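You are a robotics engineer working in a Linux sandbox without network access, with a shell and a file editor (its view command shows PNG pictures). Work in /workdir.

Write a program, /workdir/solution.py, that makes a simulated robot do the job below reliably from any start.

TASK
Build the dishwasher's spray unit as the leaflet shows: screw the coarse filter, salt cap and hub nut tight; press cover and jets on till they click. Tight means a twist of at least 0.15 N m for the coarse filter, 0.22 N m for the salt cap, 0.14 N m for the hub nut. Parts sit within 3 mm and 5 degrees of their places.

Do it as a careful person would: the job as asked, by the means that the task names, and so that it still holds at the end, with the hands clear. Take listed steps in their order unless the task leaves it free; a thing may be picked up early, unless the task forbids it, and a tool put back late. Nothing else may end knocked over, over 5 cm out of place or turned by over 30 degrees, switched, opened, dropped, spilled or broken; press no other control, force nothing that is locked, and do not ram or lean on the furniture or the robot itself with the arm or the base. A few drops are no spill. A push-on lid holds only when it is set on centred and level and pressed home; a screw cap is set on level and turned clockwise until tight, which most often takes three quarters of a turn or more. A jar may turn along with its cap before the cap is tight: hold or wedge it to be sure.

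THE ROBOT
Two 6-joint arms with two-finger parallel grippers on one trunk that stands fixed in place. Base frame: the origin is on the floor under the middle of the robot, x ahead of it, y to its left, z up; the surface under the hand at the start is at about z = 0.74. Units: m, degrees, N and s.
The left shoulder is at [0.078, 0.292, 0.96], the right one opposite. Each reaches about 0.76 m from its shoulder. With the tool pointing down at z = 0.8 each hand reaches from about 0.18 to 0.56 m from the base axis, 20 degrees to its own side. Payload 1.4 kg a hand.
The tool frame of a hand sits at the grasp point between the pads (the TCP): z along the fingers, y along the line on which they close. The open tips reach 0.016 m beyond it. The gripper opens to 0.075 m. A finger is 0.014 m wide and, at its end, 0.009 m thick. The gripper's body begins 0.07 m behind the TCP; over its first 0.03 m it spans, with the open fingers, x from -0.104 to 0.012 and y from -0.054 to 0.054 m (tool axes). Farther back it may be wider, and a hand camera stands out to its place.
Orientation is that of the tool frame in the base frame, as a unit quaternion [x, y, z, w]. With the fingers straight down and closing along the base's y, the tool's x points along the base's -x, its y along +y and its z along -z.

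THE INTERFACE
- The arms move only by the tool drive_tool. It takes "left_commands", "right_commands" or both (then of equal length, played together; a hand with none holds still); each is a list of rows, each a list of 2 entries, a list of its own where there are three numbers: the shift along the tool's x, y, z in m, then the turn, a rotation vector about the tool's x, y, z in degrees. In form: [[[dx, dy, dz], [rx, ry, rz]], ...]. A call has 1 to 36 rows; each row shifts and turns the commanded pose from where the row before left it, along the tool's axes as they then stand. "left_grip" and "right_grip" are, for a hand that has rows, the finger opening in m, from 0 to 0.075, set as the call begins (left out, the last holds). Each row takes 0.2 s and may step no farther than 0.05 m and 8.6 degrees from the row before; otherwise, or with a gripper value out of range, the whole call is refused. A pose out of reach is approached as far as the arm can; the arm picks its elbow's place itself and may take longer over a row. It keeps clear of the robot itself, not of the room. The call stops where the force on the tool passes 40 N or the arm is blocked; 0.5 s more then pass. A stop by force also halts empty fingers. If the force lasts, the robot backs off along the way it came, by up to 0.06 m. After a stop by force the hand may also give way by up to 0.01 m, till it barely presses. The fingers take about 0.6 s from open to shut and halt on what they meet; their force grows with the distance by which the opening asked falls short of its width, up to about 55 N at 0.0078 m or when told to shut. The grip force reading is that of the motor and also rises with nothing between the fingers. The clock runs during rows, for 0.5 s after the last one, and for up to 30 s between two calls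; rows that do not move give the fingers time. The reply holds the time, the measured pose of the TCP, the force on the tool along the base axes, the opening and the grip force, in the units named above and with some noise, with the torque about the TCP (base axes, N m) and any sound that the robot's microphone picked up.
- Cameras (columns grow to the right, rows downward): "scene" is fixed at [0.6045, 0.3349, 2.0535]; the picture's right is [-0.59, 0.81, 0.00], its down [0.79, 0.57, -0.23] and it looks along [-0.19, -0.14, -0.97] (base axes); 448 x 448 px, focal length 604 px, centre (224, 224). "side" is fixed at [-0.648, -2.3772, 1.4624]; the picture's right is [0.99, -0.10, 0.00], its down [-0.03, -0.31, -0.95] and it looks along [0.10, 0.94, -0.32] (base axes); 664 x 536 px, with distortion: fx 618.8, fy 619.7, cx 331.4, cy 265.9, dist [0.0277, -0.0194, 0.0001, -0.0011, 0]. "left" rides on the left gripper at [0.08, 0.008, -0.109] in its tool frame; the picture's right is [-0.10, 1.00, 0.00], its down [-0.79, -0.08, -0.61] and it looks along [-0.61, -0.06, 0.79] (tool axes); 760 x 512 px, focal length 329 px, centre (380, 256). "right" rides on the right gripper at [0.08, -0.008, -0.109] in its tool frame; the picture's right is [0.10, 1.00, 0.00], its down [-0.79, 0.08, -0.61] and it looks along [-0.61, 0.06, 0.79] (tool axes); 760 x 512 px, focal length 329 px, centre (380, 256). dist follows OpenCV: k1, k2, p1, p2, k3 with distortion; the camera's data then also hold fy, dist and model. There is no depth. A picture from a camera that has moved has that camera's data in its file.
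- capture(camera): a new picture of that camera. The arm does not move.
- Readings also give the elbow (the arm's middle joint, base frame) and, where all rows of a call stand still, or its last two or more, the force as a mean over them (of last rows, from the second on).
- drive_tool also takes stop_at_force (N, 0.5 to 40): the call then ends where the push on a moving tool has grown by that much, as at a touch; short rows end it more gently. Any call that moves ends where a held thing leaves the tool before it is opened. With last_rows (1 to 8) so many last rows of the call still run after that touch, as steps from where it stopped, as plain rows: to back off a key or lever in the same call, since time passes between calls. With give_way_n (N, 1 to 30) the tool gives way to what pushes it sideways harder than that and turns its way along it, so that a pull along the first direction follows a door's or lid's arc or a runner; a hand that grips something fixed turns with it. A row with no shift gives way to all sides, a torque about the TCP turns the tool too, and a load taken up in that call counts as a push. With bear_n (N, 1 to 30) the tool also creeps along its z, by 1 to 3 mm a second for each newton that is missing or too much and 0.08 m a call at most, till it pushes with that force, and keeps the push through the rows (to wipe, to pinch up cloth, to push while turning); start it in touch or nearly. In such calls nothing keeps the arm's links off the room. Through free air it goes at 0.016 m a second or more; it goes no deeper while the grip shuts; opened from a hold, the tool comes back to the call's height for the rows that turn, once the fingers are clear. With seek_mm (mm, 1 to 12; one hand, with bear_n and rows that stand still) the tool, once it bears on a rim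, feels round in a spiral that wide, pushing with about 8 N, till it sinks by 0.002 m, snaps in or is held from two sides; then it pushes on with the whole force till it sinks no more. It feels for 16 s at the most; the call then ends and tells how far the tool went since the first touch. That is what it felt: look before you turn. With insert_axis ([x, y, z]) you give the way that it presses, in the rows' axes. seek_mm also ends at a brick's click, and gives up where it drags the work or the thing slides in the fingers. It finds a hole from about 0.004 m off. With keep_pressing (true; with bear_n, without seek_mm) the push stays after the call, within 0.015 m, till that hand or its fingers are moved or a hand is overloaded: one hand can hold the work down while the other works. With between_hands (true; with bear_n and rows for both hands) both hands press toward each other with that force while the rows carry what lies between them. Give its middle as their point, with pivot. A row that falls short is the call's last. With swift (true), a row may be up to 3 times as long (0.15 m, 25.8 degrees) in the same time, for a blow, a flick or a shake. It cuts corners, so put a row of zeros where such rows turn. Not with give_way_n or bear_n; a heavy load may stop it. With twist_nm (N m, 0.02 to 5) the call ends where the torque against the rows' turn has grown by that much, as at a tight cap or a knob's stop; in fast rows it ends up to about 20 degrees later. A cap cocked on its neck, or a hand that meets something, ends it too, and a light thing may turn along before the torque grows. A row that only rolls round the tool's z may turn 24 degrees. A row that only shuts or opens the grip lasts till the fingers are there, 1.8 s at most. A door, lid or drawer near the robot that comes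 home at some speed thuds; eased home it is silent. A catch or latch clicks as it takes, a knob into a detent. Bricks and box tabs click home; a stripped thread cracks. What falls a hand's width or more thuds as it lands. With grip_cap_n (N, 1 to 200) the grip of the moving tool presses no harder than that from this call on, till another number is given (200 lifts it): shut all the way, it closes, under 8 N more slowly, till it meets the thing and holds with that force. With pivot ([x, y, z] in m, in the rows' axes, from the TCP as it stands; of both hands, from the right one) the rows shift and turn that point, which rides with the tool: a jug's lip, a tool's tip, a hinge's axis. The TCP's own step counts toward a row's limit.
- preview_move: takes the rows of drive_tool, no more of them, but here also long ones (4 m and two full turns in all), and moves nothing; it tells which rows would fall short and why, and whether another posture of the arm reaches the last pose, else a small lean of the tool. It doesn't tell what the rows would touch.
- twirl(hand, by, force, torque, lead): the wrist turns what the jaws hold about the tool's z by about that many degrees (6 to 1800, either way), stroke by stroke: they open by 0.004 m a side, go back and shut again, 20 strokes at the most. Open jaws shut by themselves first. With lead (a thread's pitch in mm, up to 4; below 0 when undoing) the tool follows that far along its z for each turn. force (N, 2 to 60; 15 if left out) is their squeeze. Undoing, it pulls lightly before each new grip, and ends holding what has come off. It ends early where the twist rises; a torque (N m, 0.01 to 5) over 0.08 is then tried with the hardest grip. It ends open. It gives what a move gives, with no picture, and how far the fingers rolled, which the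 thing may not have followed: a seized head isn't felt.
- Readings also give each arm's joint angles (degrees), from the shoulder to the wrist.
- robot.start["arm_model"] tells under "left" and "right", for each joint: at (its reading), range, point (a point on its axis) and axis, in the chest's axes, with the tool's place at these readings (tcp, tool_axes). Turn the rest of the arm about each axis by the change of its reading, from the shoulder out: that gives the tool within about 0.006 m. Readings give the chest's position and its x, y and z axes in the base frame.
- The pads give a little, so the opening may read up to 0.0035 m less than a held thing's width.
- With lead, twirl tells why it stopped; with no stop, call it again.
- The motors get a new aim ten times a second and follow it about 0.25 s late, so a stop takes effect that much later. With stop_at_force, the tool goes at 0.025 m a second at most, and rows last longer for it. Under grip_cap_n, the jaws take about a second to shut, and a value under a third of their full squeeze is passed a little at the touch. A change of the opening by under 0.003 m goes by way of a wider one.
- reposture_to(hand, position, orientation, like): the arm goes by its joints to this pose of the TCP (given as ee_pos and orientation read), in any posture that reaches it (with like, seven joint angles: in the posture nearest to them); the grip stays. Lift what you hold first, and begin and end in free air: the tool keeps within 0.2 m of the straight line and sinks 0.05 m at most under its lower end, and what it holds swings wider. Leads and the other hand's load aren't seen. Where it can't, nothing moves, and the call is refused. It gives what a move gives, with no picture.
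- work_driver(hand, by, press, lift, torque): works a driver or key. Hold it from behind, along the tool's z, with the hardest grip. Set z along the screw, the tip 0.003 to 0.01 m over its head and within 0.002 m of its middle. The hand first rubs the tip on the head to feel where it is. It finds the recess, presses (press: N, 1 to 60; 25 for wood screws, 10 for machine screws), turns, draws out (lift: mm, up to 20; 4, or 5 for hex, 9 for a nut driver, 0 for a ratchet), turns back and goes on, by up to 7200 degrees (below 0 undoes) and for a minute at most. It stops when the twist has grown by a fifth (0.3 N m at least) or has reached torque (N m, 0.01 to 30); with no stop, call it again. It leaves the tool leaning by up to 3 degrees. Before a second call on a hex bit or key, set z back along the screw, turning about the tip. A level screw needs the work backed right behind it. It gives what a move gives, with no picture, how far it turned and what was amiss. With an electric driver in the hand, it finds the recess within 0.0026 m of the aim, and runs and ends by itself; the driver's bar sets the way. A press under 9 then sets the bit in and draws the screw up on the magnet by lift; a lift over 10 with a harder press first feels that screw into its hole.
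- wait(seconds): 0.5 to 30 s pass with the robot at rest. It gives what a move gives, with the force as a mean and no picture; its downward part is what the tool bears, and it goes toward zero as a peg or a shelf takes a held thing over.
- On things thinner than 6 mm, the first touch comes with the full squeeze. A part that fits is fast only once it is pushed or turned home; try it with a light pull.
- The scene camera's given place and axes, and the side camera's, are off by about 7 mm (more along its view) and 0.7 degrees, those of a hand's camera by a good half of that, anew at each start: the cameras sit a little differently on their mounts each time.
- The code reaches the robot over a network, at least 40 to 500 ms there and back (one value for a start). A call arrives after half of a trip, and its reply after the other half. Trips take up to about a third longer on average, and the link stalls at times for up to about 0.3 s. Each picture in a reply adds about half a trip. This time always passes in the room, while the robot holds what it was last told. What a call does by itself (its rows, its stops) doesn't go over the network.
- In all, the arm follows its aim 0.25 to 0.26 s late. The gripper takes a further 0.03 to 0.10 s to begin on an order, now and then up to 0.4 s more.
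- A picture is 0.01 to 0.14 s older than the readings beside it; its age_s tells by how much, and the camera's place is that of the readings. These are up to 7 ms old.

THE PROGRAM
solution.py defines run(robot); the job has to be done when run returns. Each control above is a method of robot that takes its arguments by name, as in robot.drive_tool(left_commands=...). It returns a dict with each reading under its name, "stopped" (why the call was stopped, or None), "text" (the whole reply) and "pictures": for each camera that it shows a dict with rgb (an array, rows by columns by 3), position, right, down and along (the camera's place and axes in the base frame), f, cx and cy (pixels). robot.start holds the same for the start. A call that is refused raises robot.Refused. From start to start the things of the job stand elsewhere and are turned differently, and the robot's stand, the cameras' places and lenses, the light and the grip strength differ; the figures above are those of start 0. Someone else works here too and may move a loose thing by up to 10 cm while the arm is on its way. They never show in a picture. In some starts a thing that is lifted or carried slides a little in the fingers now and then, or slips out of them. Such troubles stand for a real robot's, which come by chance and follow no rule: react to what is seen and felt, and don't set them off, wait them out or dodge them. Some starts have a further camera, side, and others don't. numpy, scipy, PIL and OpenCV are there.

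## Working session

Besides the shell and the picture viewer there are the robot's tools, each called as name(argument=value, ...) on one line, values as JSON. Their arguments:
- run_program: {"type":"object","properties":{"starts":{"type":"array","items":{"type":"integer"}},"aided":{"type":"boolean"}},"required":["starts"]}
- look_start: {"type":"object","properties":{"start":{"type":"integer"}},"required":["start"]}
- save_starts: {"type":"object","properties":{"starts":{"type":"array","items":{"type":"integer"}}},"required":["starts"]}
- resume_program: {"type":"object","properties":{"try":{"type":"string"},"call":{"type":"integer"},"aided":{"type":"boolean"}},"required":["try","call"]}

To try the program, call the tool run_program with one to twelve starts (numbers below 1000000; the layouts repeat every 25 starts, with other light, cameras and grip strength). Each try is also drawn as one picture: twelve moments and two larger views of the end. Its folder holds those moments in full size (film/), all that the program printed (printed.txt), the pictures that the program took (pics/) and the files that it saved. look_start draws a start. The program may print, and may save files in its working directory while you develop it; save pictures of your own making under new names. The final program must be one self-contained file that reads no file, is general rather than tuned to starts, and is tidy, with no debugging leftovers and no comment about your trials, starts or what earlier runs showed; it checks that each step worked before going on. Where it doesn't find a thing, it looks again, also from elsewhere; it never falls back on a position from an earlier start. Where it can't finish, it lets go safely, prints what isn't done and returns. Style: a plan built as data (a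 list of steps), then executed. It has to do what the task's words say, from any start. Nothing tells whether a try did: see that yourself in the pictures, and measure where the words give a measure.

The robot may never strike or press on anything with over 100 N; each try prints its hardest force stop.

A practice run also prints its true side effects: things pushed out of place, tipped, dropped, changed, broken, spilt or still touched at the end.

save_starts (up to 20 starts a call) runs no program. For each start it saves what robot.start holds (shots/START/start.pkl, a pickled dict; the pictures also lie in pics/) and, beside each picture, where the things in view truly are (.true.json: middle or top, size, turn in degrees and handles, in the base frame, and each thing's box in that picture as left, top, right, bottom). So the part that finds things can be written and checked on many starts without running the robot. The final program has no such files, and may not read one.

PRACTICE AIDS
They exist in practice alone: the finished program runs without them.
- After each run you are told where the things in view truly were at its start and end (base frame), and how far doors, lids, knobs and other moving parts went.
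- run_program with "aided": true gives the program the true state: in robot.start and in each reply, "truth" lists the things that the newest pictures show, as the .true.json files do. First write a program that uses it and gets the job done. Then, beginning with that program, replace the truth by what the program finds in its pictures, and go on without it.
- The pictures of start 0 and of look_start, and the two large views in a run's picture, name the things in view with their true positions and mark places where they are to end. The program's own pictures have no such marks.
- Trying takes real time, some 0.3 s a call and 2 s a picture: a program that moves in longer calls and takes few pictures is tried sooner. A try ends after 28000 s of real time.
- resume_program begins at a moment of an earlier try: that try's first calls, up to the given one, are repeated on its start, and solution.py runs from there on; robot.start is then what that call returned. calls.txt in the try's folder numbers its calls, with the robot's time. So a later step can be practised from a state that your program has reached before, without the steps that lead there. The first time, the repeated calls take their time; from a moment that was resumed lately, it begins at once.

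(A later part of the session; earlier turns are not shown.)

```bash
cd /workdir && cat ed.py && cat src/geom.py src/shape.py src/models.py
```

```text
def sub(f,a,b,n=1):
    f=f if '/' in f or f.endswith('.py') else f'src/{f}.py'
    s=open(f).read(); assert a in s,(f,a); open(f,'w').write(s.replace(a,b) if n==0 else s.replace(a,b,n))
def between(f,a,b,new):
    f=f if '/' in f or f.endswith('.py') else f'src/{f}.py'
    s=open(f).read(); i=s.index(a); j=s.index(b,i) if b else len(s); open(f,'w').write(s[:i]+new+s[j:])
import re
from dataclasses import dataclass, replace
from functools import cached_property, lru_cache
from itertools import product

import cv2
import numpy as np
from scipy.optimize import least_squares
from scipy.spatial.transform import Rotation

# ---------------------------------------------------------------- poses (4 x 4 matrices)

X, Y, Z = np.eye(3)


def unit(v):
    return v / (np.linalg.norm(v, axis=-1, keepdims=True) + 1e-12)


def dot(a, b):
    return np.sum(a * b, -1)


def rot(vector):
    """The rotation matrices of rotation vectors in radians."""
    return Rotation.from_rotvec(np.array(vector, float).reshape(-1, 3)).as_matrix().reshape(np.shape(vector) + (3,))


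def turn(axis, degrees):
    return rot(axis * np.radians(degrees)[..., None])


def rotvec(matrix):
    return Rotation.from_matrix(matrix).as_rotvec()


def turned(rotation, vector):
    return (rotation @ np.asarray(vector, float)[..., None])[..., 0]


def angle_about(axis, a, b):
    """The degrees by which a has to turn about the axis to point like b."""
    return np.degrees(np.arctan2(dot(axis, np.cross(a, b)), dot(a, b) - dot(a, axis) * dot(b, axis)))


def pose(position=(0, 0, 0), rotation=np.eye(3)):
    T = np.zeros(np.broadcast_shapes(np.shape(position)[:-1], rotation.shape[:-2]) + (4, 4))
    T[..., :3, :3], T[..., :3, 3], T[..., 3, 3] = rotation, position, 1
    return T


def inverse(T):
    back = np.swapaxes(T[..., :3, :3], -1, -2)
    return pose(-turned(back, T[..., :3, 3]), back)


def apply(T, points):
    """The points as a pose carries them; for many poses, all of the points for each."""
    return np.asarray(points) @ np.swapaxes(T[..., :3, :3], -1, -2) + (T[:3, 3] if T.ndim == 2 else T[:, None, :3, 3])


def nudged(T, step):
    """T shifted by step[:3] and turned about its own origin by step[3:], along the outer axes."""
    return pose(T[..., :3, 3] + step[..., :3], rot(step[..., 3:]) @ T[..., :3, :3])


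def difference(A, B):
    """The step that nudges B into A."""
    return np.concatenate([A[..., :3, 3] - B[..., :3, 3], rotvec(A[..., :3, :3] @ np.swapaxes(B[..., :3, :3], -1, -2))], -1)


def shifted(T, shift):
    return pose(T[..., :3, 3] + shift, T[..., :3, :3])


def heading(T):
    return np.degrees(np.arctan2(T[1, 0], T[0, 0]))


def wrap(degrees, period=360.0):
    return (degrees + period / 2) % period - period / 2


# ---------------------------------------------------------------- shapes of things

# A cue weighs lightness, red against green and yellow against blue so that a thing stands out from its ground.
ANY, LIGHT, DARK, GREY = (0, 0, 0), (1, 0, 0), (-1, 0, 0), (0, -0.5, -2)


class Shape:
    """A thing as a camera sees it: points along its edges, and solids that hide what lies behind.

    An edge point has a tangent, the normals of its two faces, the radius of its rounding and a cue. It
    counts where it is part of the outline or, if it is a crease, wherever one of its faces is seen.
    """

    def __init__(self, boxes=(), tubes=()):
        self.edges = np.zeros((0, 17))
        self.boxes, self.tubes = [np.array(box) for box in boxes], list(tubes)

    @cached_property
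    def bounds(self):
        corners = np.vstack(self.boxes + [[(x - r, y - r, low), (x + r, y + r, high)] for x, y, _, r, low, high in self.tubes] + [self.edges[:, :3]])
        return np.array([corners.min(0), corners.max(0)])

    def edge(self, points, tangent, one, other, bevel=0.0, cue=ANY, crease=False):
        rows = np.zeros((len(points), 17))
        rows[:, 0:3] = points - bevel * (np.asarray(one) + other)
        rows[:, 3:6], rows[:, 6:9], rows[:, 9:12], rows[:, 12:] = tangent, one, other, (bevel, crease, *cue)
        self.edges = np.vstack([self.edges, rows])

    def circle(self, centre, radius, face=1, hole=False, count=48, **look):
        """The upper (face 1) or lower (face -1) rim of an upright cylinder or hole."""
        angles = (np.arange(count) + 0.5) * 2 * np.pi / count
        out = np.c_[np.cos(angles), np.sin(angles), np.zeros(count)]
        self.edge(centre + radius * out, np.cross(Z, out), face * Z, -out if hole else out, **look)

    def line(self, start, end, one, other, count=20, **look):
        start, end = np.array(start), np.array(end)
        self.edge(start + np.linspace(0.06, 0.94, count)[:, None] * (end - start), unit(end - start), one, other, **look)

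    def cylinder(self, radius, low, high, xy=(0, 0), bore=0.0, bevel=0.0005, cue=ANY, count=48, foot=True):
        self.circle((*xy, high), radius, count=count, bevel=bevel, cue=cue)
        if foot:
            self.circle((*xy, low), radius, face=-1, count=count, bevel=bevel, cue=cue)
        heights = np.linspace(low, high, 3 + min(10, int(count * (high - low) / (6 * radius))))[1:-1]
        for side in (1, -1):
            self.edge([(*xy, z) for z in heights], side * Z, np.zeros(3), np.zeros(3), bevel=radius, cue=cue)
        self.tubes.append((*xy, bore, radius, low, high))
        return self

    def block(self, low, high, count=10, **look):
        corners = np.array([low, high])
        for a, b, c in ((0, 1, 2), (1, 2, 0), (2, 0, 1)):
            for i, j in ((0, 0), (0, 1), (1, 0), (1, 1)):
                ends = corners.copy()
                ends[:, b], ends[:, c] = corners[i, b], corners[j, c]
                self.line(*ends, (2 * i - 1) * np.eye(3)[b], (2 * j - 1) * np.eye(3)[c],
                          count=int(count * np.ptp(ends[:, a]) / np.ptp(corners, axis=0).max() + 0.5), **look)
        self.boxes.append(corners)

    def outline(self, eye):
        """The edge points as they lie for an eye there, the way out of the thing at each, and which of them show."""
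        core, tangent, one, other = np.hsplit(self.edges[:, :12], 4)
        bevel = self.edges[:, 12:13]
        ray = core - eye
        across = ray - np.sum(ray * tangent, 1, keepdims=True) * tangent
        out = unit(np.cross(tangent, ray))
        flank = ~one.any(1)
        fronts = (np.sum(one * ray, 1) < 0).astype(int) + (np.sum(other * ray, 1) < 0)
        creased = (fronts == 2) & (self.edges[:, 13] > 0)
        out *= np.where(flank | (np.sum(out * np.where(creased[:, None], other, one + other), 1) > 0), 1, -1)[:, None]
        sine = np.clip(bevel / (np.linalg.norm(across, axis=1, keepdims=True) + 1e-9), 0, 0.99)
        lean = np.where(creased[:, None], unit(one + other), out * np.sqrt(1 - sine ** 2) - unit(across) * sine)
        return core + bevel * lean, out, flank | (fronts == 1) | creased

    def hides(self, eye, points, margin=0.0):
        """Which of the points the thing's solids hide from the eye."""
        ray = points - eye
        ray = np.where(np.abs(ray) < 1e-9, 1e-9, ray)
        hidden = np.zeros(len(points), bool)
        for low, high in self.boxes:
            a, b = (low - margin - eye) / ray, (high + margin - eye) / ray
            hidden |= np.maximum(np.minimum(a, b).max(1), 0) < np.minimum(np.maximum(a, b).min(1), 1)
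        for x, y, bore, radius, low, high in self.tubes:
            a, b = (low - margin - eye[2]) / ray[:, 2], (high + margin - eye[2]) / ray[:, 2]
            enter, leave = np.maximum(np.minimum(a, b), 0), np.minimum(np.maximum(a, b), 1)
            offset, flat = eye[:2] - (x, y), ray[:, :2]
            nearest = np.clip(-(flat @ offset) / np.sum(flat * flat, 1), enter, leave)
            near, first, last = (np.linalg.norm(offset + t[:, None] * flat, axis=1) for t in (nearest, enter, leave))
            hidden |= (enter < leave) & (near < radius + margin) & (np.maximum(first, last) > bore - margin)
        return hidden

    def distance(self, points):
        """How far each point lies outside the thing's solids."""
        points, nearest = np.ascontiguousarray(points.T), np.inf
        for low, high in self.boxes:
            beyond = np.maximum(low[:, None] - points, points - high[:, None])
            nearest = np.minimum(nearest, np.sqrt(np.sum(np.maximum(beyond, 0) ** 2, 0)) + np.minimum(beyond.max(0), 0))
        for x, y, _, radius, low, high in self.tubes:
            side = np.sqrt((points[0] - x) ** 2 + (points[1] - y) ** 2) - radius
            end = np.maximum(low - points[2], points[2] - high)
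            outside = np.sqrt(np.maximum(side, 0) ** 2 + np.maximum(end, 0) ** 2)
            nearest = np.minimum(nearest, outside + np.minimum(np.maximum(side, end), 0))
        return nearest


class Toppled(Shape):
    """A shape in another posture."""

    def __init__(self, shape, stance):
        super().__init__([np.sort(apply(stance, shape.bounds), 0)])
        directions = shape.edges[:, 3:12].reshape(-1, 3) @ stance[:3, :3].T
        self.edges = np.c_[apply(stance, shape.edges[:, :3]), directions.reshape(-1, 9), shape.edges[:, 12:]]
        self.upright, self.back = shape, inverse(stance)

    def hides(self, eye, points, margin=0.0):
        return self.upright.hides(apply(self.back, eye), apply(self.back, points), margin)

    def distance(self, points):
        return self.upright.distance(apply(self.back, points))


# The tub's frame stands on the bench under the post, with y toward the sump. Each part's frame is under its middle.
BENCH = 0.74
NECK, SUMP, DRAIN = (0, -0.078), (0, 0.095), (-0.036, 0.040)
BELLY, FLOOR, DECK, PLATE_TOP, RIM, NECK_TOP, SHOULDER, POST_TOP = 0.020, 0.056, 0.075, 0.078, 0.0815, 0.0935, 0.098, 0.132
PEGS = (0.130, 0.072)


def tub_shape():
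    shape, side, near, step, far = Shape(), 0.075, -0.110, -0.050, 0.150
    for s in (1, -1):
        shape.line((s * side, near, DECK), (s * side, step - 0.003, DECK), Z, s * X, 12, cue=DARK)
        shape.line((s * side, step, RIM), (s * side, far, RIM), Z, s * X, 36, cue=DARK, bevel=0.0027)
        shape.line((s * side, near, BELLY), (s * side, near, DECK), -Y, s * X, 6, cue=DARK)
        shape.boxes.append(np.sort([(s * 0.0735, step, BELLY), (s * 0.067, far - 0.0015, RIM - 0.0015)], axis=0))
    shape.line((-side, near, DECK), (side, near, DECK), Z, -Y, 28, cue=DARK)
    shape.line((-side, far, RIM), (side, far, RIM), Z, Y, 28, cue=DARK, bevel=0.0027)
    shape.boxes += [np.array(box) for box in (
        ((-side, near, BELLY), (side, step, DECK)), ((-side, step, BELLY), (side, far, FLOOR)),
        ((-0.0735, step, BELLY), (0.0735, step + 0.008, RIM - 0.0015)),
        ((-0.0735, far - 0.008, BELLY), (0.0735, far - 0.0015, RIM - 0.0015)))]
    shape.cylinder(0.0201, DECK, NECK_TOP, NECK, bevel=0.0017, cue=LIGHT, foot=False)
    shape.circle((*NECK, NECK_TOP), 0.016, hole=True, crease=True, cue=LIGHT)
    shape.cylinder(0.014, FLOOR, SHOULDER, bevel=0.0015, cue=LIGHT, foot=False, count=32)
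    shape.cylinder(0.009, SHOULDER - 0.003, POST_TOP, bevel=0.0007, cue=LIGHT, foot=False, count=32)
    shape.circle((*SUMP, FLOOR), 0.0284, hole=True, crease=True, cue=LIGHT)
    shape.circle((*DRAIN, FLOOR), 0.0095, hole=True, crease=True, cue=LIGHT, count=24)
    return shape


TIP = 0.016   # from the grasp point to the fingertips
# One finger's outline as its own camera sees it, in the tool's frame with the fingers shut.
FINGER = np.array([(-44.0, 1.65, -28), (-7.8, -0.2, 15), (4.7, 0.1, 16.3), (5.6, 2.6, 16), (5.7, 7.3, -11.3), (6.4, 22.8, -50)]) / 1000


def finger_corners(width, side):
    return (FINGER + (0, width / 2, 0)) * (1, side, 1)


def fingers_shape(width):
    shape = Shape()
    for side in (1, -1):
        corners = finger_corners(width, side)
        for start, end, count in zip(corners, corners[1:], (13, 4, 1, 8, 12)):
            points = start + np.arange(1, count + 1)[:, None] / (count + 2 if count > 12 else count + 1) * (end - start)
            shape.edge(points, side * unit(end - start), np.zeros(3), np.zeros(3), cue=DARK)
    return shape


def hand_spheres(width):
    """Rows of centre and radius that fill the stepped fingers, the gripper's body, the camera and the wrist."""
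    finger = np.array([(x, y, z, r) for y, z, r, xs in (
        (4.7, 11.5, 4.5, (-2.8, 3.2)), (5, 1, 4.8, (-27, -18, -8, 3)),
        (7, -17, 5, (-45,)), (15, -17, 5, (-45, -29, -13, 3.5)),
        (11, -39, 7, (-73,)), (20.5, -39, 7, (-73, -54, -35, -15, 4.5)),
        (12, -55, 8, (-88,)), (20, -55, 8, (-88, 3.5))) for x in xs]) + (0, 500 * width, 0, 0)
    body = [(x, y, -74, 17) for x in np.linspace(-91, -1, 5) for y in np.linspace(-41, 41, 4)]
    behind = [(82, -10, -104, 20), (82, 10, -104, 20), (84, 0, -126, 24), (40, 0, -125, 24), (-44, 0, -135, 64), (-44, 0, -195, 60), (-44, 0, -255, 60)]
    return np.vstack([finger, finger * (1, -1, 1, 1), body, behind]) / 1000


TUB = tub_shape()
HAND = Shape([((-0.11, -0.06, -0.3), (0.1, 0.06, -0.05)), ((-0.07, -0.045, -0.05), (0.01, 0.045, TIP))])   # as the other hand must avoid it
# What else stands around the tub: its feet and hose, the wall, the next kit, and the leaflets, which lean away.
FIXTURES = Shape(
    boxes=[((-0.091, -0.096, 0), (0.091, -0.064, 0.008)), ((-0.091, 0.104, 0), (0.091, 0.136, 0.008)),
           ((0.07, 0.049, 0.024), (0.100, 0.071, 0.046)), ((-1, 0.402, 0), (0.6, 0.5, 1)), ((0.008, -0.495, 0), (0.108, -0.425, 0.08)),
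           ((-0.2, -0.9, 0), (0.3, -0.475, 0.08)), ((0.125, -0.5, 0), (0.225, -0.43, 0.02))],
    tubes=[(-0.05, -0.41, 0, 0.021, 0, 0.05)])
LEAFLETS = Shape(boxes=[((0, -0.22, -0.05), (0.3, 0.27, 0.33)), ((0, -0.9, -0.05), (0.3, -0.40, 0.33))]), pose((0.280, 0, 0), turn(Y, 34.0))
BENCH_EDGE = -0.131   # along x
AREA = (-0.19, -0.46), (0.30, 0.40)
# The robot's trunk in its base frame: a slab, a mast and the feet of both arms.
TRUNK = Shape(boxes=[((-0.08, -0.43, 0.795), (0.1665, 0.43, 0.865))], tubes=[(x, y, 0, 0.055, 0.86, 1.2) for x, y in ((0, 0), (0.06, 0.3), (0.06, -0.3))])
```

```bash
cd /workdir && cat src/parts.py src/planner.py
```

```text
# ---------------------------------------------------------------- the parts

RED, ORANGE, YELLOW, GREEN, BLUE = (0, 1, 0), (0, 0.5, 0.5), (0, 0, 0.9), (0, -1, 0), (0, -0.3, -0.8)
STEEL = (0.35, -0.4, -1.8)


def knob_shape(radius, height, bevel, cue):
    return Shape().cylinder(radius, 0, height, bevel=bevel, cue=cue)


def ring_shape(radius, bore, height, cue):
    shape = Shape().cylinder(radius, 0, height, bore=bore, cue=cue)
    shape.circle((0, 0, height), bore, hole=True, cue=cue)
    shape.circle((0, 0, 0), bore, hole=True, face=-1, cue=cue)
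    return shape


CUP, CUP_BORE = "fine filter", 0.0247   # it is open at both ends


def fine_filter_shape():
    shape = Shape().cylinder(0.0282, 0.052, 0.0657, bore=CUP_BORE, bevel=0.0001, cue=BLUE, count=64)
    shape.circle((0, 0, 0.0657), CUP_BORE, hole=True, cue=BLUE)
    shape.circle((0, 0, 0), 0.0282, face=-1, cue=BLUE)
    shape.tubes.append((0, 0, 0.024, 0.0275, 0, 0.052))
    return shape


def coarse_filter_shape(handle=True):
    shape = Shape().cylinder(0.0281, 0.040, 0.045, cue=STEEL, count=64).cylinder(0.0224, 0, 0.040, count=32)
    shape.circle((0, 0, 0.045), 0.0181, hole=True, crease=True, cue=LIGHT, count=32)
    shape.block((-0.0246, -0.006, 0.045), (0.0246, 0.006, 0.0557), count=16 * handle, bevel=0.0012)
    return shape


PLATE_HOLES, PLATE_HANDLE = ((-0.0452, 0.0292), (0.0502, 0.0152)), np.array([(-0.0072, -0.0424, 0.003), (0.031, -0.0292, 0.0187)])


def plate_shape():
    shape = Shape()
    shape.block((-0.0932, -0.0682, 0), (0.0932, 0.0682, 0.003), count=40, cue=GREY)
    shape.boxes.clear()
    for x, radius in PLATE_HOLES:
        shape.circle((x, 0, 0.003), radius, hole=True, crease=True, cue=STEEL)
    shape.block(*PLATE_HANDLE, count=10, bevel=0.001)
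    shape.boxes.append(np.array([(-0.093, -0.068, 0), (0.093, 0.068, 0.002)]))
    return shape


BLADE = ((0.022, 0.0503, 0.140), (0.0186, 0.0208, 0.0126))
BLADE_TOP, HUB_TOP, PEG_TOP = 0.013, 0.016, 0.018


def spray_arm_shape():
    shape = Shape().cylinder(0.023, 0, HUB_TOP, bore=0.0094, bevel=0.002)
    shape.circle((0, 0, HUB_TOP), 0.0094, hole=True, crease=True, cue=LIGHT, count=32)
    for end in (1, -1):
        for peg in PEGS:
            shape.cylinder(0.00385, BLADE_TOP, PEG_TOP, (end * peg, 0), bevel=0.0003, cue=DARK, count=12)
        for side, (height, face) in product((1, -1), ((BLADE_TOP, Z), (0.003, -Z))):
            corners = np.c_[np.transpose(BLADE) * (end, side), [height] * 3]
            for a, b, count in zip(corners, corners[1:], (5, 18)):
                shape.line(a, b, face, unit(np.cross(b - a, Z)) * -end * side, count, bevel=0.001)
        shape.line((end * 0.1492, -0.004, BLADE_TOP), (end * 0.1492, 0.004, BLADE_TOP), Z, end * X, 3, bevel=0.001)
    shape.boxes += [np.array([(-x, -y, 0.003), (x, y, BLADE_TOP - 0.001)]) for x, y in ((0.148, 0.011), (0.105, 0.015), (0.075, 0.018))]
    return shape


REST_TOP = 0.014


def rest_shape():
    shape = Shape()
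    shape.block((-0.062, -0.032, 0), (0.062, 0.032, 0.004), count=24, cue=STEEL)
    shape.boxes.append(np.array([(-0.059, -0.009, 0), (0.059, 0.009, REST_TOP)]))
    return shape


@dataclass(frozen=True)
class Grip:
    """The fingers close on this width, over a point of the part and with their tips at a height above its foot."""
    width: float
    height: float
    yaws: tuple = ()      # of the tool against the part; none if any will do
    xy: tuple = (0, 0)
    mounts: bool = True   # False if it only serves to fetch the part
    risk: float = 0       # its cost against the plainest grip
    roll: float = 0       # by which the fingers' line slopes till the part has lined up with them
    spare: float = 0.007  # by which the fingers open wider, at the least

    @property
    def opening(self):
        return self.width + max(self.spare, 0.18 * self.width)


@dataclass(frozen=True)
class Kind:
    name: str
    shape: Shape
    paint: tuple      # red against green, yellow against blue, and the tolerance, as shares of the brightness
    face: float       # the height of what is seen from above
    grips: tuple      # the plainest first
    period: int = 0   # the turn after which the part looks the same; 0 if it is round
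    tipped: int = 0   # the degrees by which it has fallen over toward its x

    @cached_property
    def radius(self):
        return np.hypot(*self.shape.outline(100 * Z)[0][:, :2].T).max()

    @cached_property
    def fetch_grips(self):
        """All grips; for a round part also those off its middle, those at its top, and those with one finger higher than the other."""
        plain, grips = self.grips[-1], list(self.grips)
        if plain.yaws:
            return grips
        heights = [plain.height] + [self.face - 0.007] * bool(self.face > plain.height + 0.011)
        for height, (aside, risk) in product(heights, ((0, 0), (0.003, 3), (-0.003, 5), (-0.005 - self.radius / 5, 14))):
            if aside or height > plain.height:
                grips.append(replace(plain, height=height, xy=(aside, 0), risk=plain.risk + risk + 5 * (height > plain.height)))
        for roll in 7, -7, 15, -15, 23, -23:
            sine = abs(np.sin(np.radians(roll)))
            low, high = 0.001 + (plain.opening / 2 + 0.004) * sine, self.face - 0.0045 - plain.width / 2 * sine
            if low <= high:
                grips.append(replace(plain, height=float(np.clip(plain.height, low, high)), roll=roll, risk=3 + abs(roll) / 2))
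        return grips

    @cached_property
    def spheres(self):
        """Rows of centre and radius that roughly fill the part."""
        step = min(0.008, self.radius / 2)
        across = np.arange(-int(self.radius / step), int(self.radius / step) + 1)[::1 if self.radius < 0.02 else 2] * step
        grid = np.stack(np.meshgrid(across, across, np.arange(step, 0.07, 2 * step)), -1).reshape(-1, 3)
        grid = grid[self.shape.distance(grid) < step * 0.9]
        return np.c_[grid, np.full(len(grid), step)]


WHITE_PAINT, STEEL_PAINT, ORANGE_PAINT, BLUE_PAINT = (-0.004, -0.009, 0.07), (-0.012, -0.026, 0.036), (0.22, 0.24, 0.1), (-0.10, -0.26, 0.1)
ACROSS, ALONG = (0, 180), (90, 270, 70, 110, 250, 290)
BLADE_GRIPS = tuple(grip for end in (1, -1) for grip in (
    Grip(0.0077, BLADE_TOP + 0.0005, ALONG, (end * PEGS[1], 0), False, 5), Grip(0.0275, 0.003, ACROSS, (end * 0.13, 0), False, 10)))
KINDS = {kind.name: kind for kind in (
    Kind("mesh plate", plate_shape(), STEEL_PAINT, 0.003, (Grip(0.012, 0.005, ACROSS, (0.010, -0.036)), Grip(0.038, 0.005, (90, 270), (0.012, -0.036), risk=3)), 360),
    Kind("spray arm", spray_arm_shape(), STEEL_PAINT, BLADE_TOP, (Grip(0.046, 0.004, ACROSS), *BLADE_GRIPS), 180),
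    Kind("washer rest", rest_shape(), (-0.038, -0.003, 0.036), 0.004, (), 180),
    Kind("fine filter", fine_filter_shape(), BLUE_PAINT, 0.066, (Grip(0.056, 0.057),)),
    Kind("coarse filter", coarse_filter_shape(), STEEL_PAINT, 0.046, (Grip(0.012, 0.0475, ACROSS), Grip(0.056, 0.034, mounts=False, risk=3)), 180),
    Kind("salt cap", knob_shape(0.026, 0.020, 0.0024, GREEN), (-0.26, 0.03, 0.1), 0.020, (Grip(0.052, 0.005),)),
    Kind("salt seal", ring_shape(0.026, 0.021, 0.005, ORANGE), ORANGE_PAINT, 0.005, (Grip(0.052, 0.0005),)),
    Kind("bearing washer", ring_shape(0.017, 0.010, 0.006, YELLOW), (0.065, 0.28, 0.09), 0.006, (Grip(0.034, 0.0005),)),
    Kind("hub nut", knob_shape(0.0165, 0.018, 0.0024, BLUE), BLUE_PAINT, 0.018, (Grip(0.033, 0.004),)),
    Kind("pump cover", knob_shape(0.016, 0.016, 0.0018, ANY), WHITE_PAINT, 0.016, (Grip(0.032, 0.006),)),
    Kind("drain valve", knob_shape(0.009, 0.022, 0.002, RED), (0.37, 0.21, 0.08), 0.022, (Grip(0.018, 0.014),)),
    Kind("orange jet", knob_shape(0.008, 0.016, 0.0018, ORANGE), ORANGE_PAINT, 0.016, (Grip(0.016, 0.004),)),
    Kind("white jet", knob_shape(0.008, 0.013, 0.0015, ANY), WHITE_PAINT, 0.013, (Grip(0.016, 0.003),)))}



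def stance(kind, degrees):
    """The pose of a part that rests on the bench tipped that far toward x, with its middle over the origin."""
    at = pose(rotation=turn(Y, float(degrees))) @ pose(-kind.shape.bounds[1, 2] / 2 * Z)
    rims = kind.shape.edges[kind.shape.edges[:, 6:9].any(1)]
    return shifted(at, -np.min(apply(at, rims[:, :3])[:, 2] - rims[:, 12]) * Z)


def fallen(kind, degrees, shape=None, paint=None):
    """A round part as it is seen and gripped on its side or on its head."""
    at, plain, height = stance(kind, degrees), kind.grips[-1], kind.shape.bounds[1, 2]
    lying = degrees < 180
    x, _, z = apply(at, (min(plain.height + 0.008, height - 0.007) if lying else height / 2) * Z)
    grips = Grip(plain.width, max(0.001, z - 0.008), ACROSS * lying, (float(x), 0)),
    grips += (Grip(height, grips[0].height, (90, 270), risk=3),) if lying and height < 0.03 else ()
    return Kind(kind.name, Toppled(shape or kind.shape, at), paint or kind.paint, 1.5 * z if lying else height, grips, 360 * lying, degrees)


# How each part can come to rest: upright, on its side and on its head.
POSTURES = {name: [kind] for name, kind in KINDS.items()}
POSTURES["coarse filter"].append(fallen(KINDS["coarse filter"], 82, coarse_filter_shape(handle=False)))
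POSTURES[CUP] += [fallen(KINDS[CUP], 90, paint=(-0.06, -0.15, 0.13)), fallen(KINDS[CUP], 180)]
for knob in "salt cap", "hub nut", "pump cover", "drain valve", "orange jet", "white jet":
    POSTURES[knob] += [fallen(KINDS[knob], 90), fallen(KINDS[knob], 180)]
# What tells a part's ends apart: a dark and a light ring on it, each as radius and height, and the colour channel that shows them.
MARKS = {CUP: ((0.0282, 0.056), (0.0282, 0.010), 0), "salt cap": ((0.018, 0), (0.0235, 0), 1), "hub nut": ((0.007, 0), (0.013, 0), 2),
         "pump cover": ((0.007, 0), (0.014, 0), 1), "orange jet": ((0.0028, 0), (0.0064, 0), 0), "white jet": ((0.0028, 0), (0.0064, 0), 1)}


def end_over_end(kind, at):
    """The posture and the pose with the same outline but the ends swapped."""
    return POSTURES[kind.name][2 - kind.tipped // 90], at @ pose(rotation=turn(Z, 180.0))


# ---------------------------------------------------------------- choosing poses and ways

HOVER = 0.07        # from where a part is looked at before it is gripped
YAWS = pose(rotation=turn(Z, np.arange(0.0, 360, 6)))
TILTS = (0, 7, -7, 11, 14, -14, 18, 21, -21, 25, 29, 34, 39, 43)
SKIM = 0.009        # the height at which a cup is drawn over the bench and the tub's feet
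NEVER = 1e3         # the cost of what cannot be done


class Failure(Exception):
    """A step, or an attempt at it, cannot go on."""


class Missing(Failure):
    """A search of the whole bench has not shown a part."""


def attitude(yaw, tilt):
    """The tool pointing down, leaning toward its camera by tilt."""
    return turn(Z, np.asarray(yaw, float)) @ turn(-Y, np.asarray(tilt, float)) @ DOWN


def hold_for(grip, yaw, tilt, roll=0.0):
    """The tool's pose in a part's frame: its fingertips at the grip's height, and their pads across the part's middle."""
    rotation = attitude(0, tilt)
    lowest = min((rotation @ (x, 0, TIP))[2] for x in (-0.007, 0.007))
    pad = rotation @ (0, 0, TIP - 0.005)
    return pose((*grip.xy, grip.height), turn(Z, float(yaw)) @ turn(X, float(roll))) @ pose((-pad[0], 0, -lowest), rotation)


def gaps(tools, spheres, things, ground=0.0):
    """For each pose of the tool, how far each of its spheres stays from the bench and the things, up to 0.04 m."""
    centres, radii = np.ascontiguousarray(apply(tools, spheres[:, :3]).reshape(-1, 3).T), np.tile(spheres[:, 3], len(tools))
    nearest = np.minimum(centres[2] - ground, radii + 0.04)
    for shape, at in things:
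        local = at[:3, :3].T @ centres - (at[:3, 3] @ at[:3, :3])[:, None]
        near = np.maximum(shape.bounds[0, :, None] - local, local - shape.bounds[1, :, None]).max(0) < nearest
        if near.any():
            nearest[near] = np.minimum(nearest[near], shape.distance(local[:, near].T))
    return (nearest - radii).reshape(len(tools), len(spheres))


def strain(arm, tools):
    """The cost of tool poses for the joints: it grows toward their limits and toward a straight elbow."""
    joints = arm.aim(tools)
    slack, elbow = arm.chain.slack(joints), joints[..., 2]
    straight = np.maximum(50 - elbow, 0) / 15 + 1.5 * np.maximum(31 - elbow, 0)
    return np.where(slack > 1, 4 / np.maximum(slack, 1) + straight + np.abs(joints[..., 5]) / 400, NEVER)


def cost_of(arm, ways, width, things, firm=99):
    """The cost of short ways of the hand, given as (choices, poses along the way, 4, 4). So many first poses must be in reach."""
    spheres = hand_spheres(width)
    costs, room = np.zeros(len(ways)), np.full((len(ways), len(spheres)), 0.04)
    for k, tools in enumerate(np.swapaxes(ways, 0, 1)):
        left = costs < NEVER
        if left.any():
            costs[left] = np.maximum(costs[left], np.minimum(strain(arm, tools[left]), NEVER if k < firm else 25))
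            left = costs < NEVER
            room[left] = np.minimum(room[left], gaps(tools[left], spheres, things))
            costs[room.min(1) < -0.004] = NEVER
    tightest = room[:, spheres[:, 2] < -0.015].min(1)
    costs += 15 * np.digitize(-room.min(1), (0.0005, 0.002)) + 12 * np.clip(1 - tightest / 0.007, 0, 2) ** 2
    return costs + np.sum(np.clip(1 - room / 0.012, 0, 2) ** 3, 1)


def screened(camera, kind, at, things):
    """The share of a part's outline that the things hide from a camera."""
    local, _, seen = kind.shape.outline(apply(inverse(at), camera[:3, 3]))
    return hidden(camera[:3, 3], apply(at, local[seen][::3]), things).mean()


def pick_costs(arm, kind, places, grip, hold, things):
    """The cost of gripping a part at each of these places, coming along the fingers with the part in view."""
    tools = places @ hold
    ways = [tools, shifted(tools, 0.02 * Z)] + [tools @ pose(-back * Z) for back in (0.015, 0.04, HOVER)]
    costs = cost_of(arm, np.stack(ways, 1), grip.opening, things, 3)
    for k in np.flatnonzero(costs < min(costs.min() + 3, NEVER)):
        costs[k] += 3 * screened(ways[-1][k] @ arm.mount(), kind, places[k], things[:1])
    return costs


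def place_costs(arm, places, grip, hold, rise, things, swing=0):
    """The cost of bringing a held part down on each of these places from that height, turning it and letting it go."""
    ways = [shifted(places @ hold, up * Z) for up in np.linspace(0, rise, 3)]
    ways += [places @ pose(rotation=turn(Z, -angle)) @ hold for angle in np.linspace(0, swing, int(np.ceil(abs(swing) / 33)) + 1)[1:]]
    return cost_of(arm, np.stack(ways, 1), grip.opening, things)


def route(arm, goal, spheres, things, pace):
    """Joints that lead up, across and down to a pose, clear of the things and above any that may have been moved.

    Where something overhangs an end of the way, the hand leaves or comes in aslant.
    """
    start, ways = arm.tool, []
    allowed = min(0.012, gaps(np.array([start, goal]), spheres, things).min()) - 0.003
    ground = 0.05 if np.linalg.norm(difference(goal, start) * (1, 1, 0, 0.1, 0.1, 0.1)) > 0.03 else -1
    shoulder = apply(arm.stand, arm.chain.points[0]) * (1, 1, 0)
    for rises in (1, 1), (1, 0.02), (0.02, 1):
        for height in np.arange(min(start[2, 3], goal[2, 3]), 0.36, 0.025):
            above, beyond = (shifted(T, np.clip(height - T[2, 3], 0, rise) * Z) for T, rise in zip((start, goal), rises))
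            legs, middle = (arm.line(start, above, pace), arm.line(beyond, goal, pace)), shoulder - 0.33 * unit(shoulder) + height * Z
            for via in ([], [pose(beyond[:3, 3], above[:3, :3])], [pose(above[:3, 3], beyond[:3, :3])],
                        [pose(middle, above[:3, :3]), pose(middle, beyond[:3, :3])]):
                stops = [above, *via, beyond]
                across = np.vstack([arm.sweep(a, b, pace) for a, b in zip(stops, stops[1:])])
                path = np.vstack([legs[0], across, legs[1]])
                needed = gaps(arm.true(path), spheres, things).min() - allowed
                wished = gaps(arm.true(across), spheres, things, ground).min() - 0.02 if ground > 0 else 0
                if min(needed, wished) >= 0:
                    return path
                ways.append((3 * min(needed, 0) + min(wished, 0) - 0.02 * height - 0.001 * len(via), needed, path))
        _, needed, path = max(ways, key=lambda way: way[0])
        if needed > -0.004:
            break
    if needed < -0.012:
        raise Failure("no free way for the " + arm.hand + " hand")
    return path


def sidestep(arm, hand, load, things):
    """The level shift after which a part that was just gripped can rise freely, as from under the tub's edge."""
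    shifts = np.array([0 * X] + [far * turn(Z, angle) @ X for far in (0.008, 0.016, 0.03, 0.045) for angle in range(0, 360, 30)])
    costs = []
    for shift in shifts:
        along = gaps(shifted(arm.tool, np.linspace(0, 1, 4)[:, None] * shift + 0.003 * Z), np.vstack([hand, load]), things, -1).min(1)
        rising = shifted(arm.tool, shift + np.arange(0.012, 0.1, 0.012)[:, None] * Z)
        room = gaps(rising, np.vstack([hand, load]), things, -1).min()
        costs.append(np.linalg.norm(shift) + 6 * max(0, 0.006 - room) + 6 * max(0, min(along[0], 0.004) - along.min())
                     + 0.1 * (not arm.reaches(rising[0])))
    return shifts[np.argmin(costs)]


def viewpoints(arm, cells, things):
    """Poses from which a hand can look over the bench, and which cells each of them shows well."""
    x, y, yaw, tilt = (g.ravel() for g in np.meshgrid(np.arange(-0.15, 0.25, 0.06), np.arange(-0.35, 0.36, 0.07), np.arange(0, 360, 30), (0, 15, 30)))
    tools = pose(np.c_[x, y, np.full(len(x), 0.17)], attitude(yaw, tilt))
    tools = tools[arm.chain.slack(arm.aim(tools)) > 5]
    tools = tools[gaps(tools, hand_spheres(OPEN), things).min(1) > 0.025]
    return tools, np.array([in_view(tool @ arm.mount(), cells, things) for tool in tools])


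def in_view(camera, cells, things):
    """Which cells a hand's camera sees steeply, from near by and clear of its fingers."""
    local = apply(inverse(camera), cells)
    across, down = (local[:, :2] / np.maximum(local[:, 2:], 0.01)).T
    far = np.linalg.norm(local, axis=1)
    shown = (np.abs(across) < 1.0) & (-0.7 < down) & (down < -0.12) & (far < 0.45) & (camera[2, 3] > 0.68 * far)
    shown[shown] = ~hidden(camera[:3, 3], cells[shown], things, 0.004)
    return shown
```

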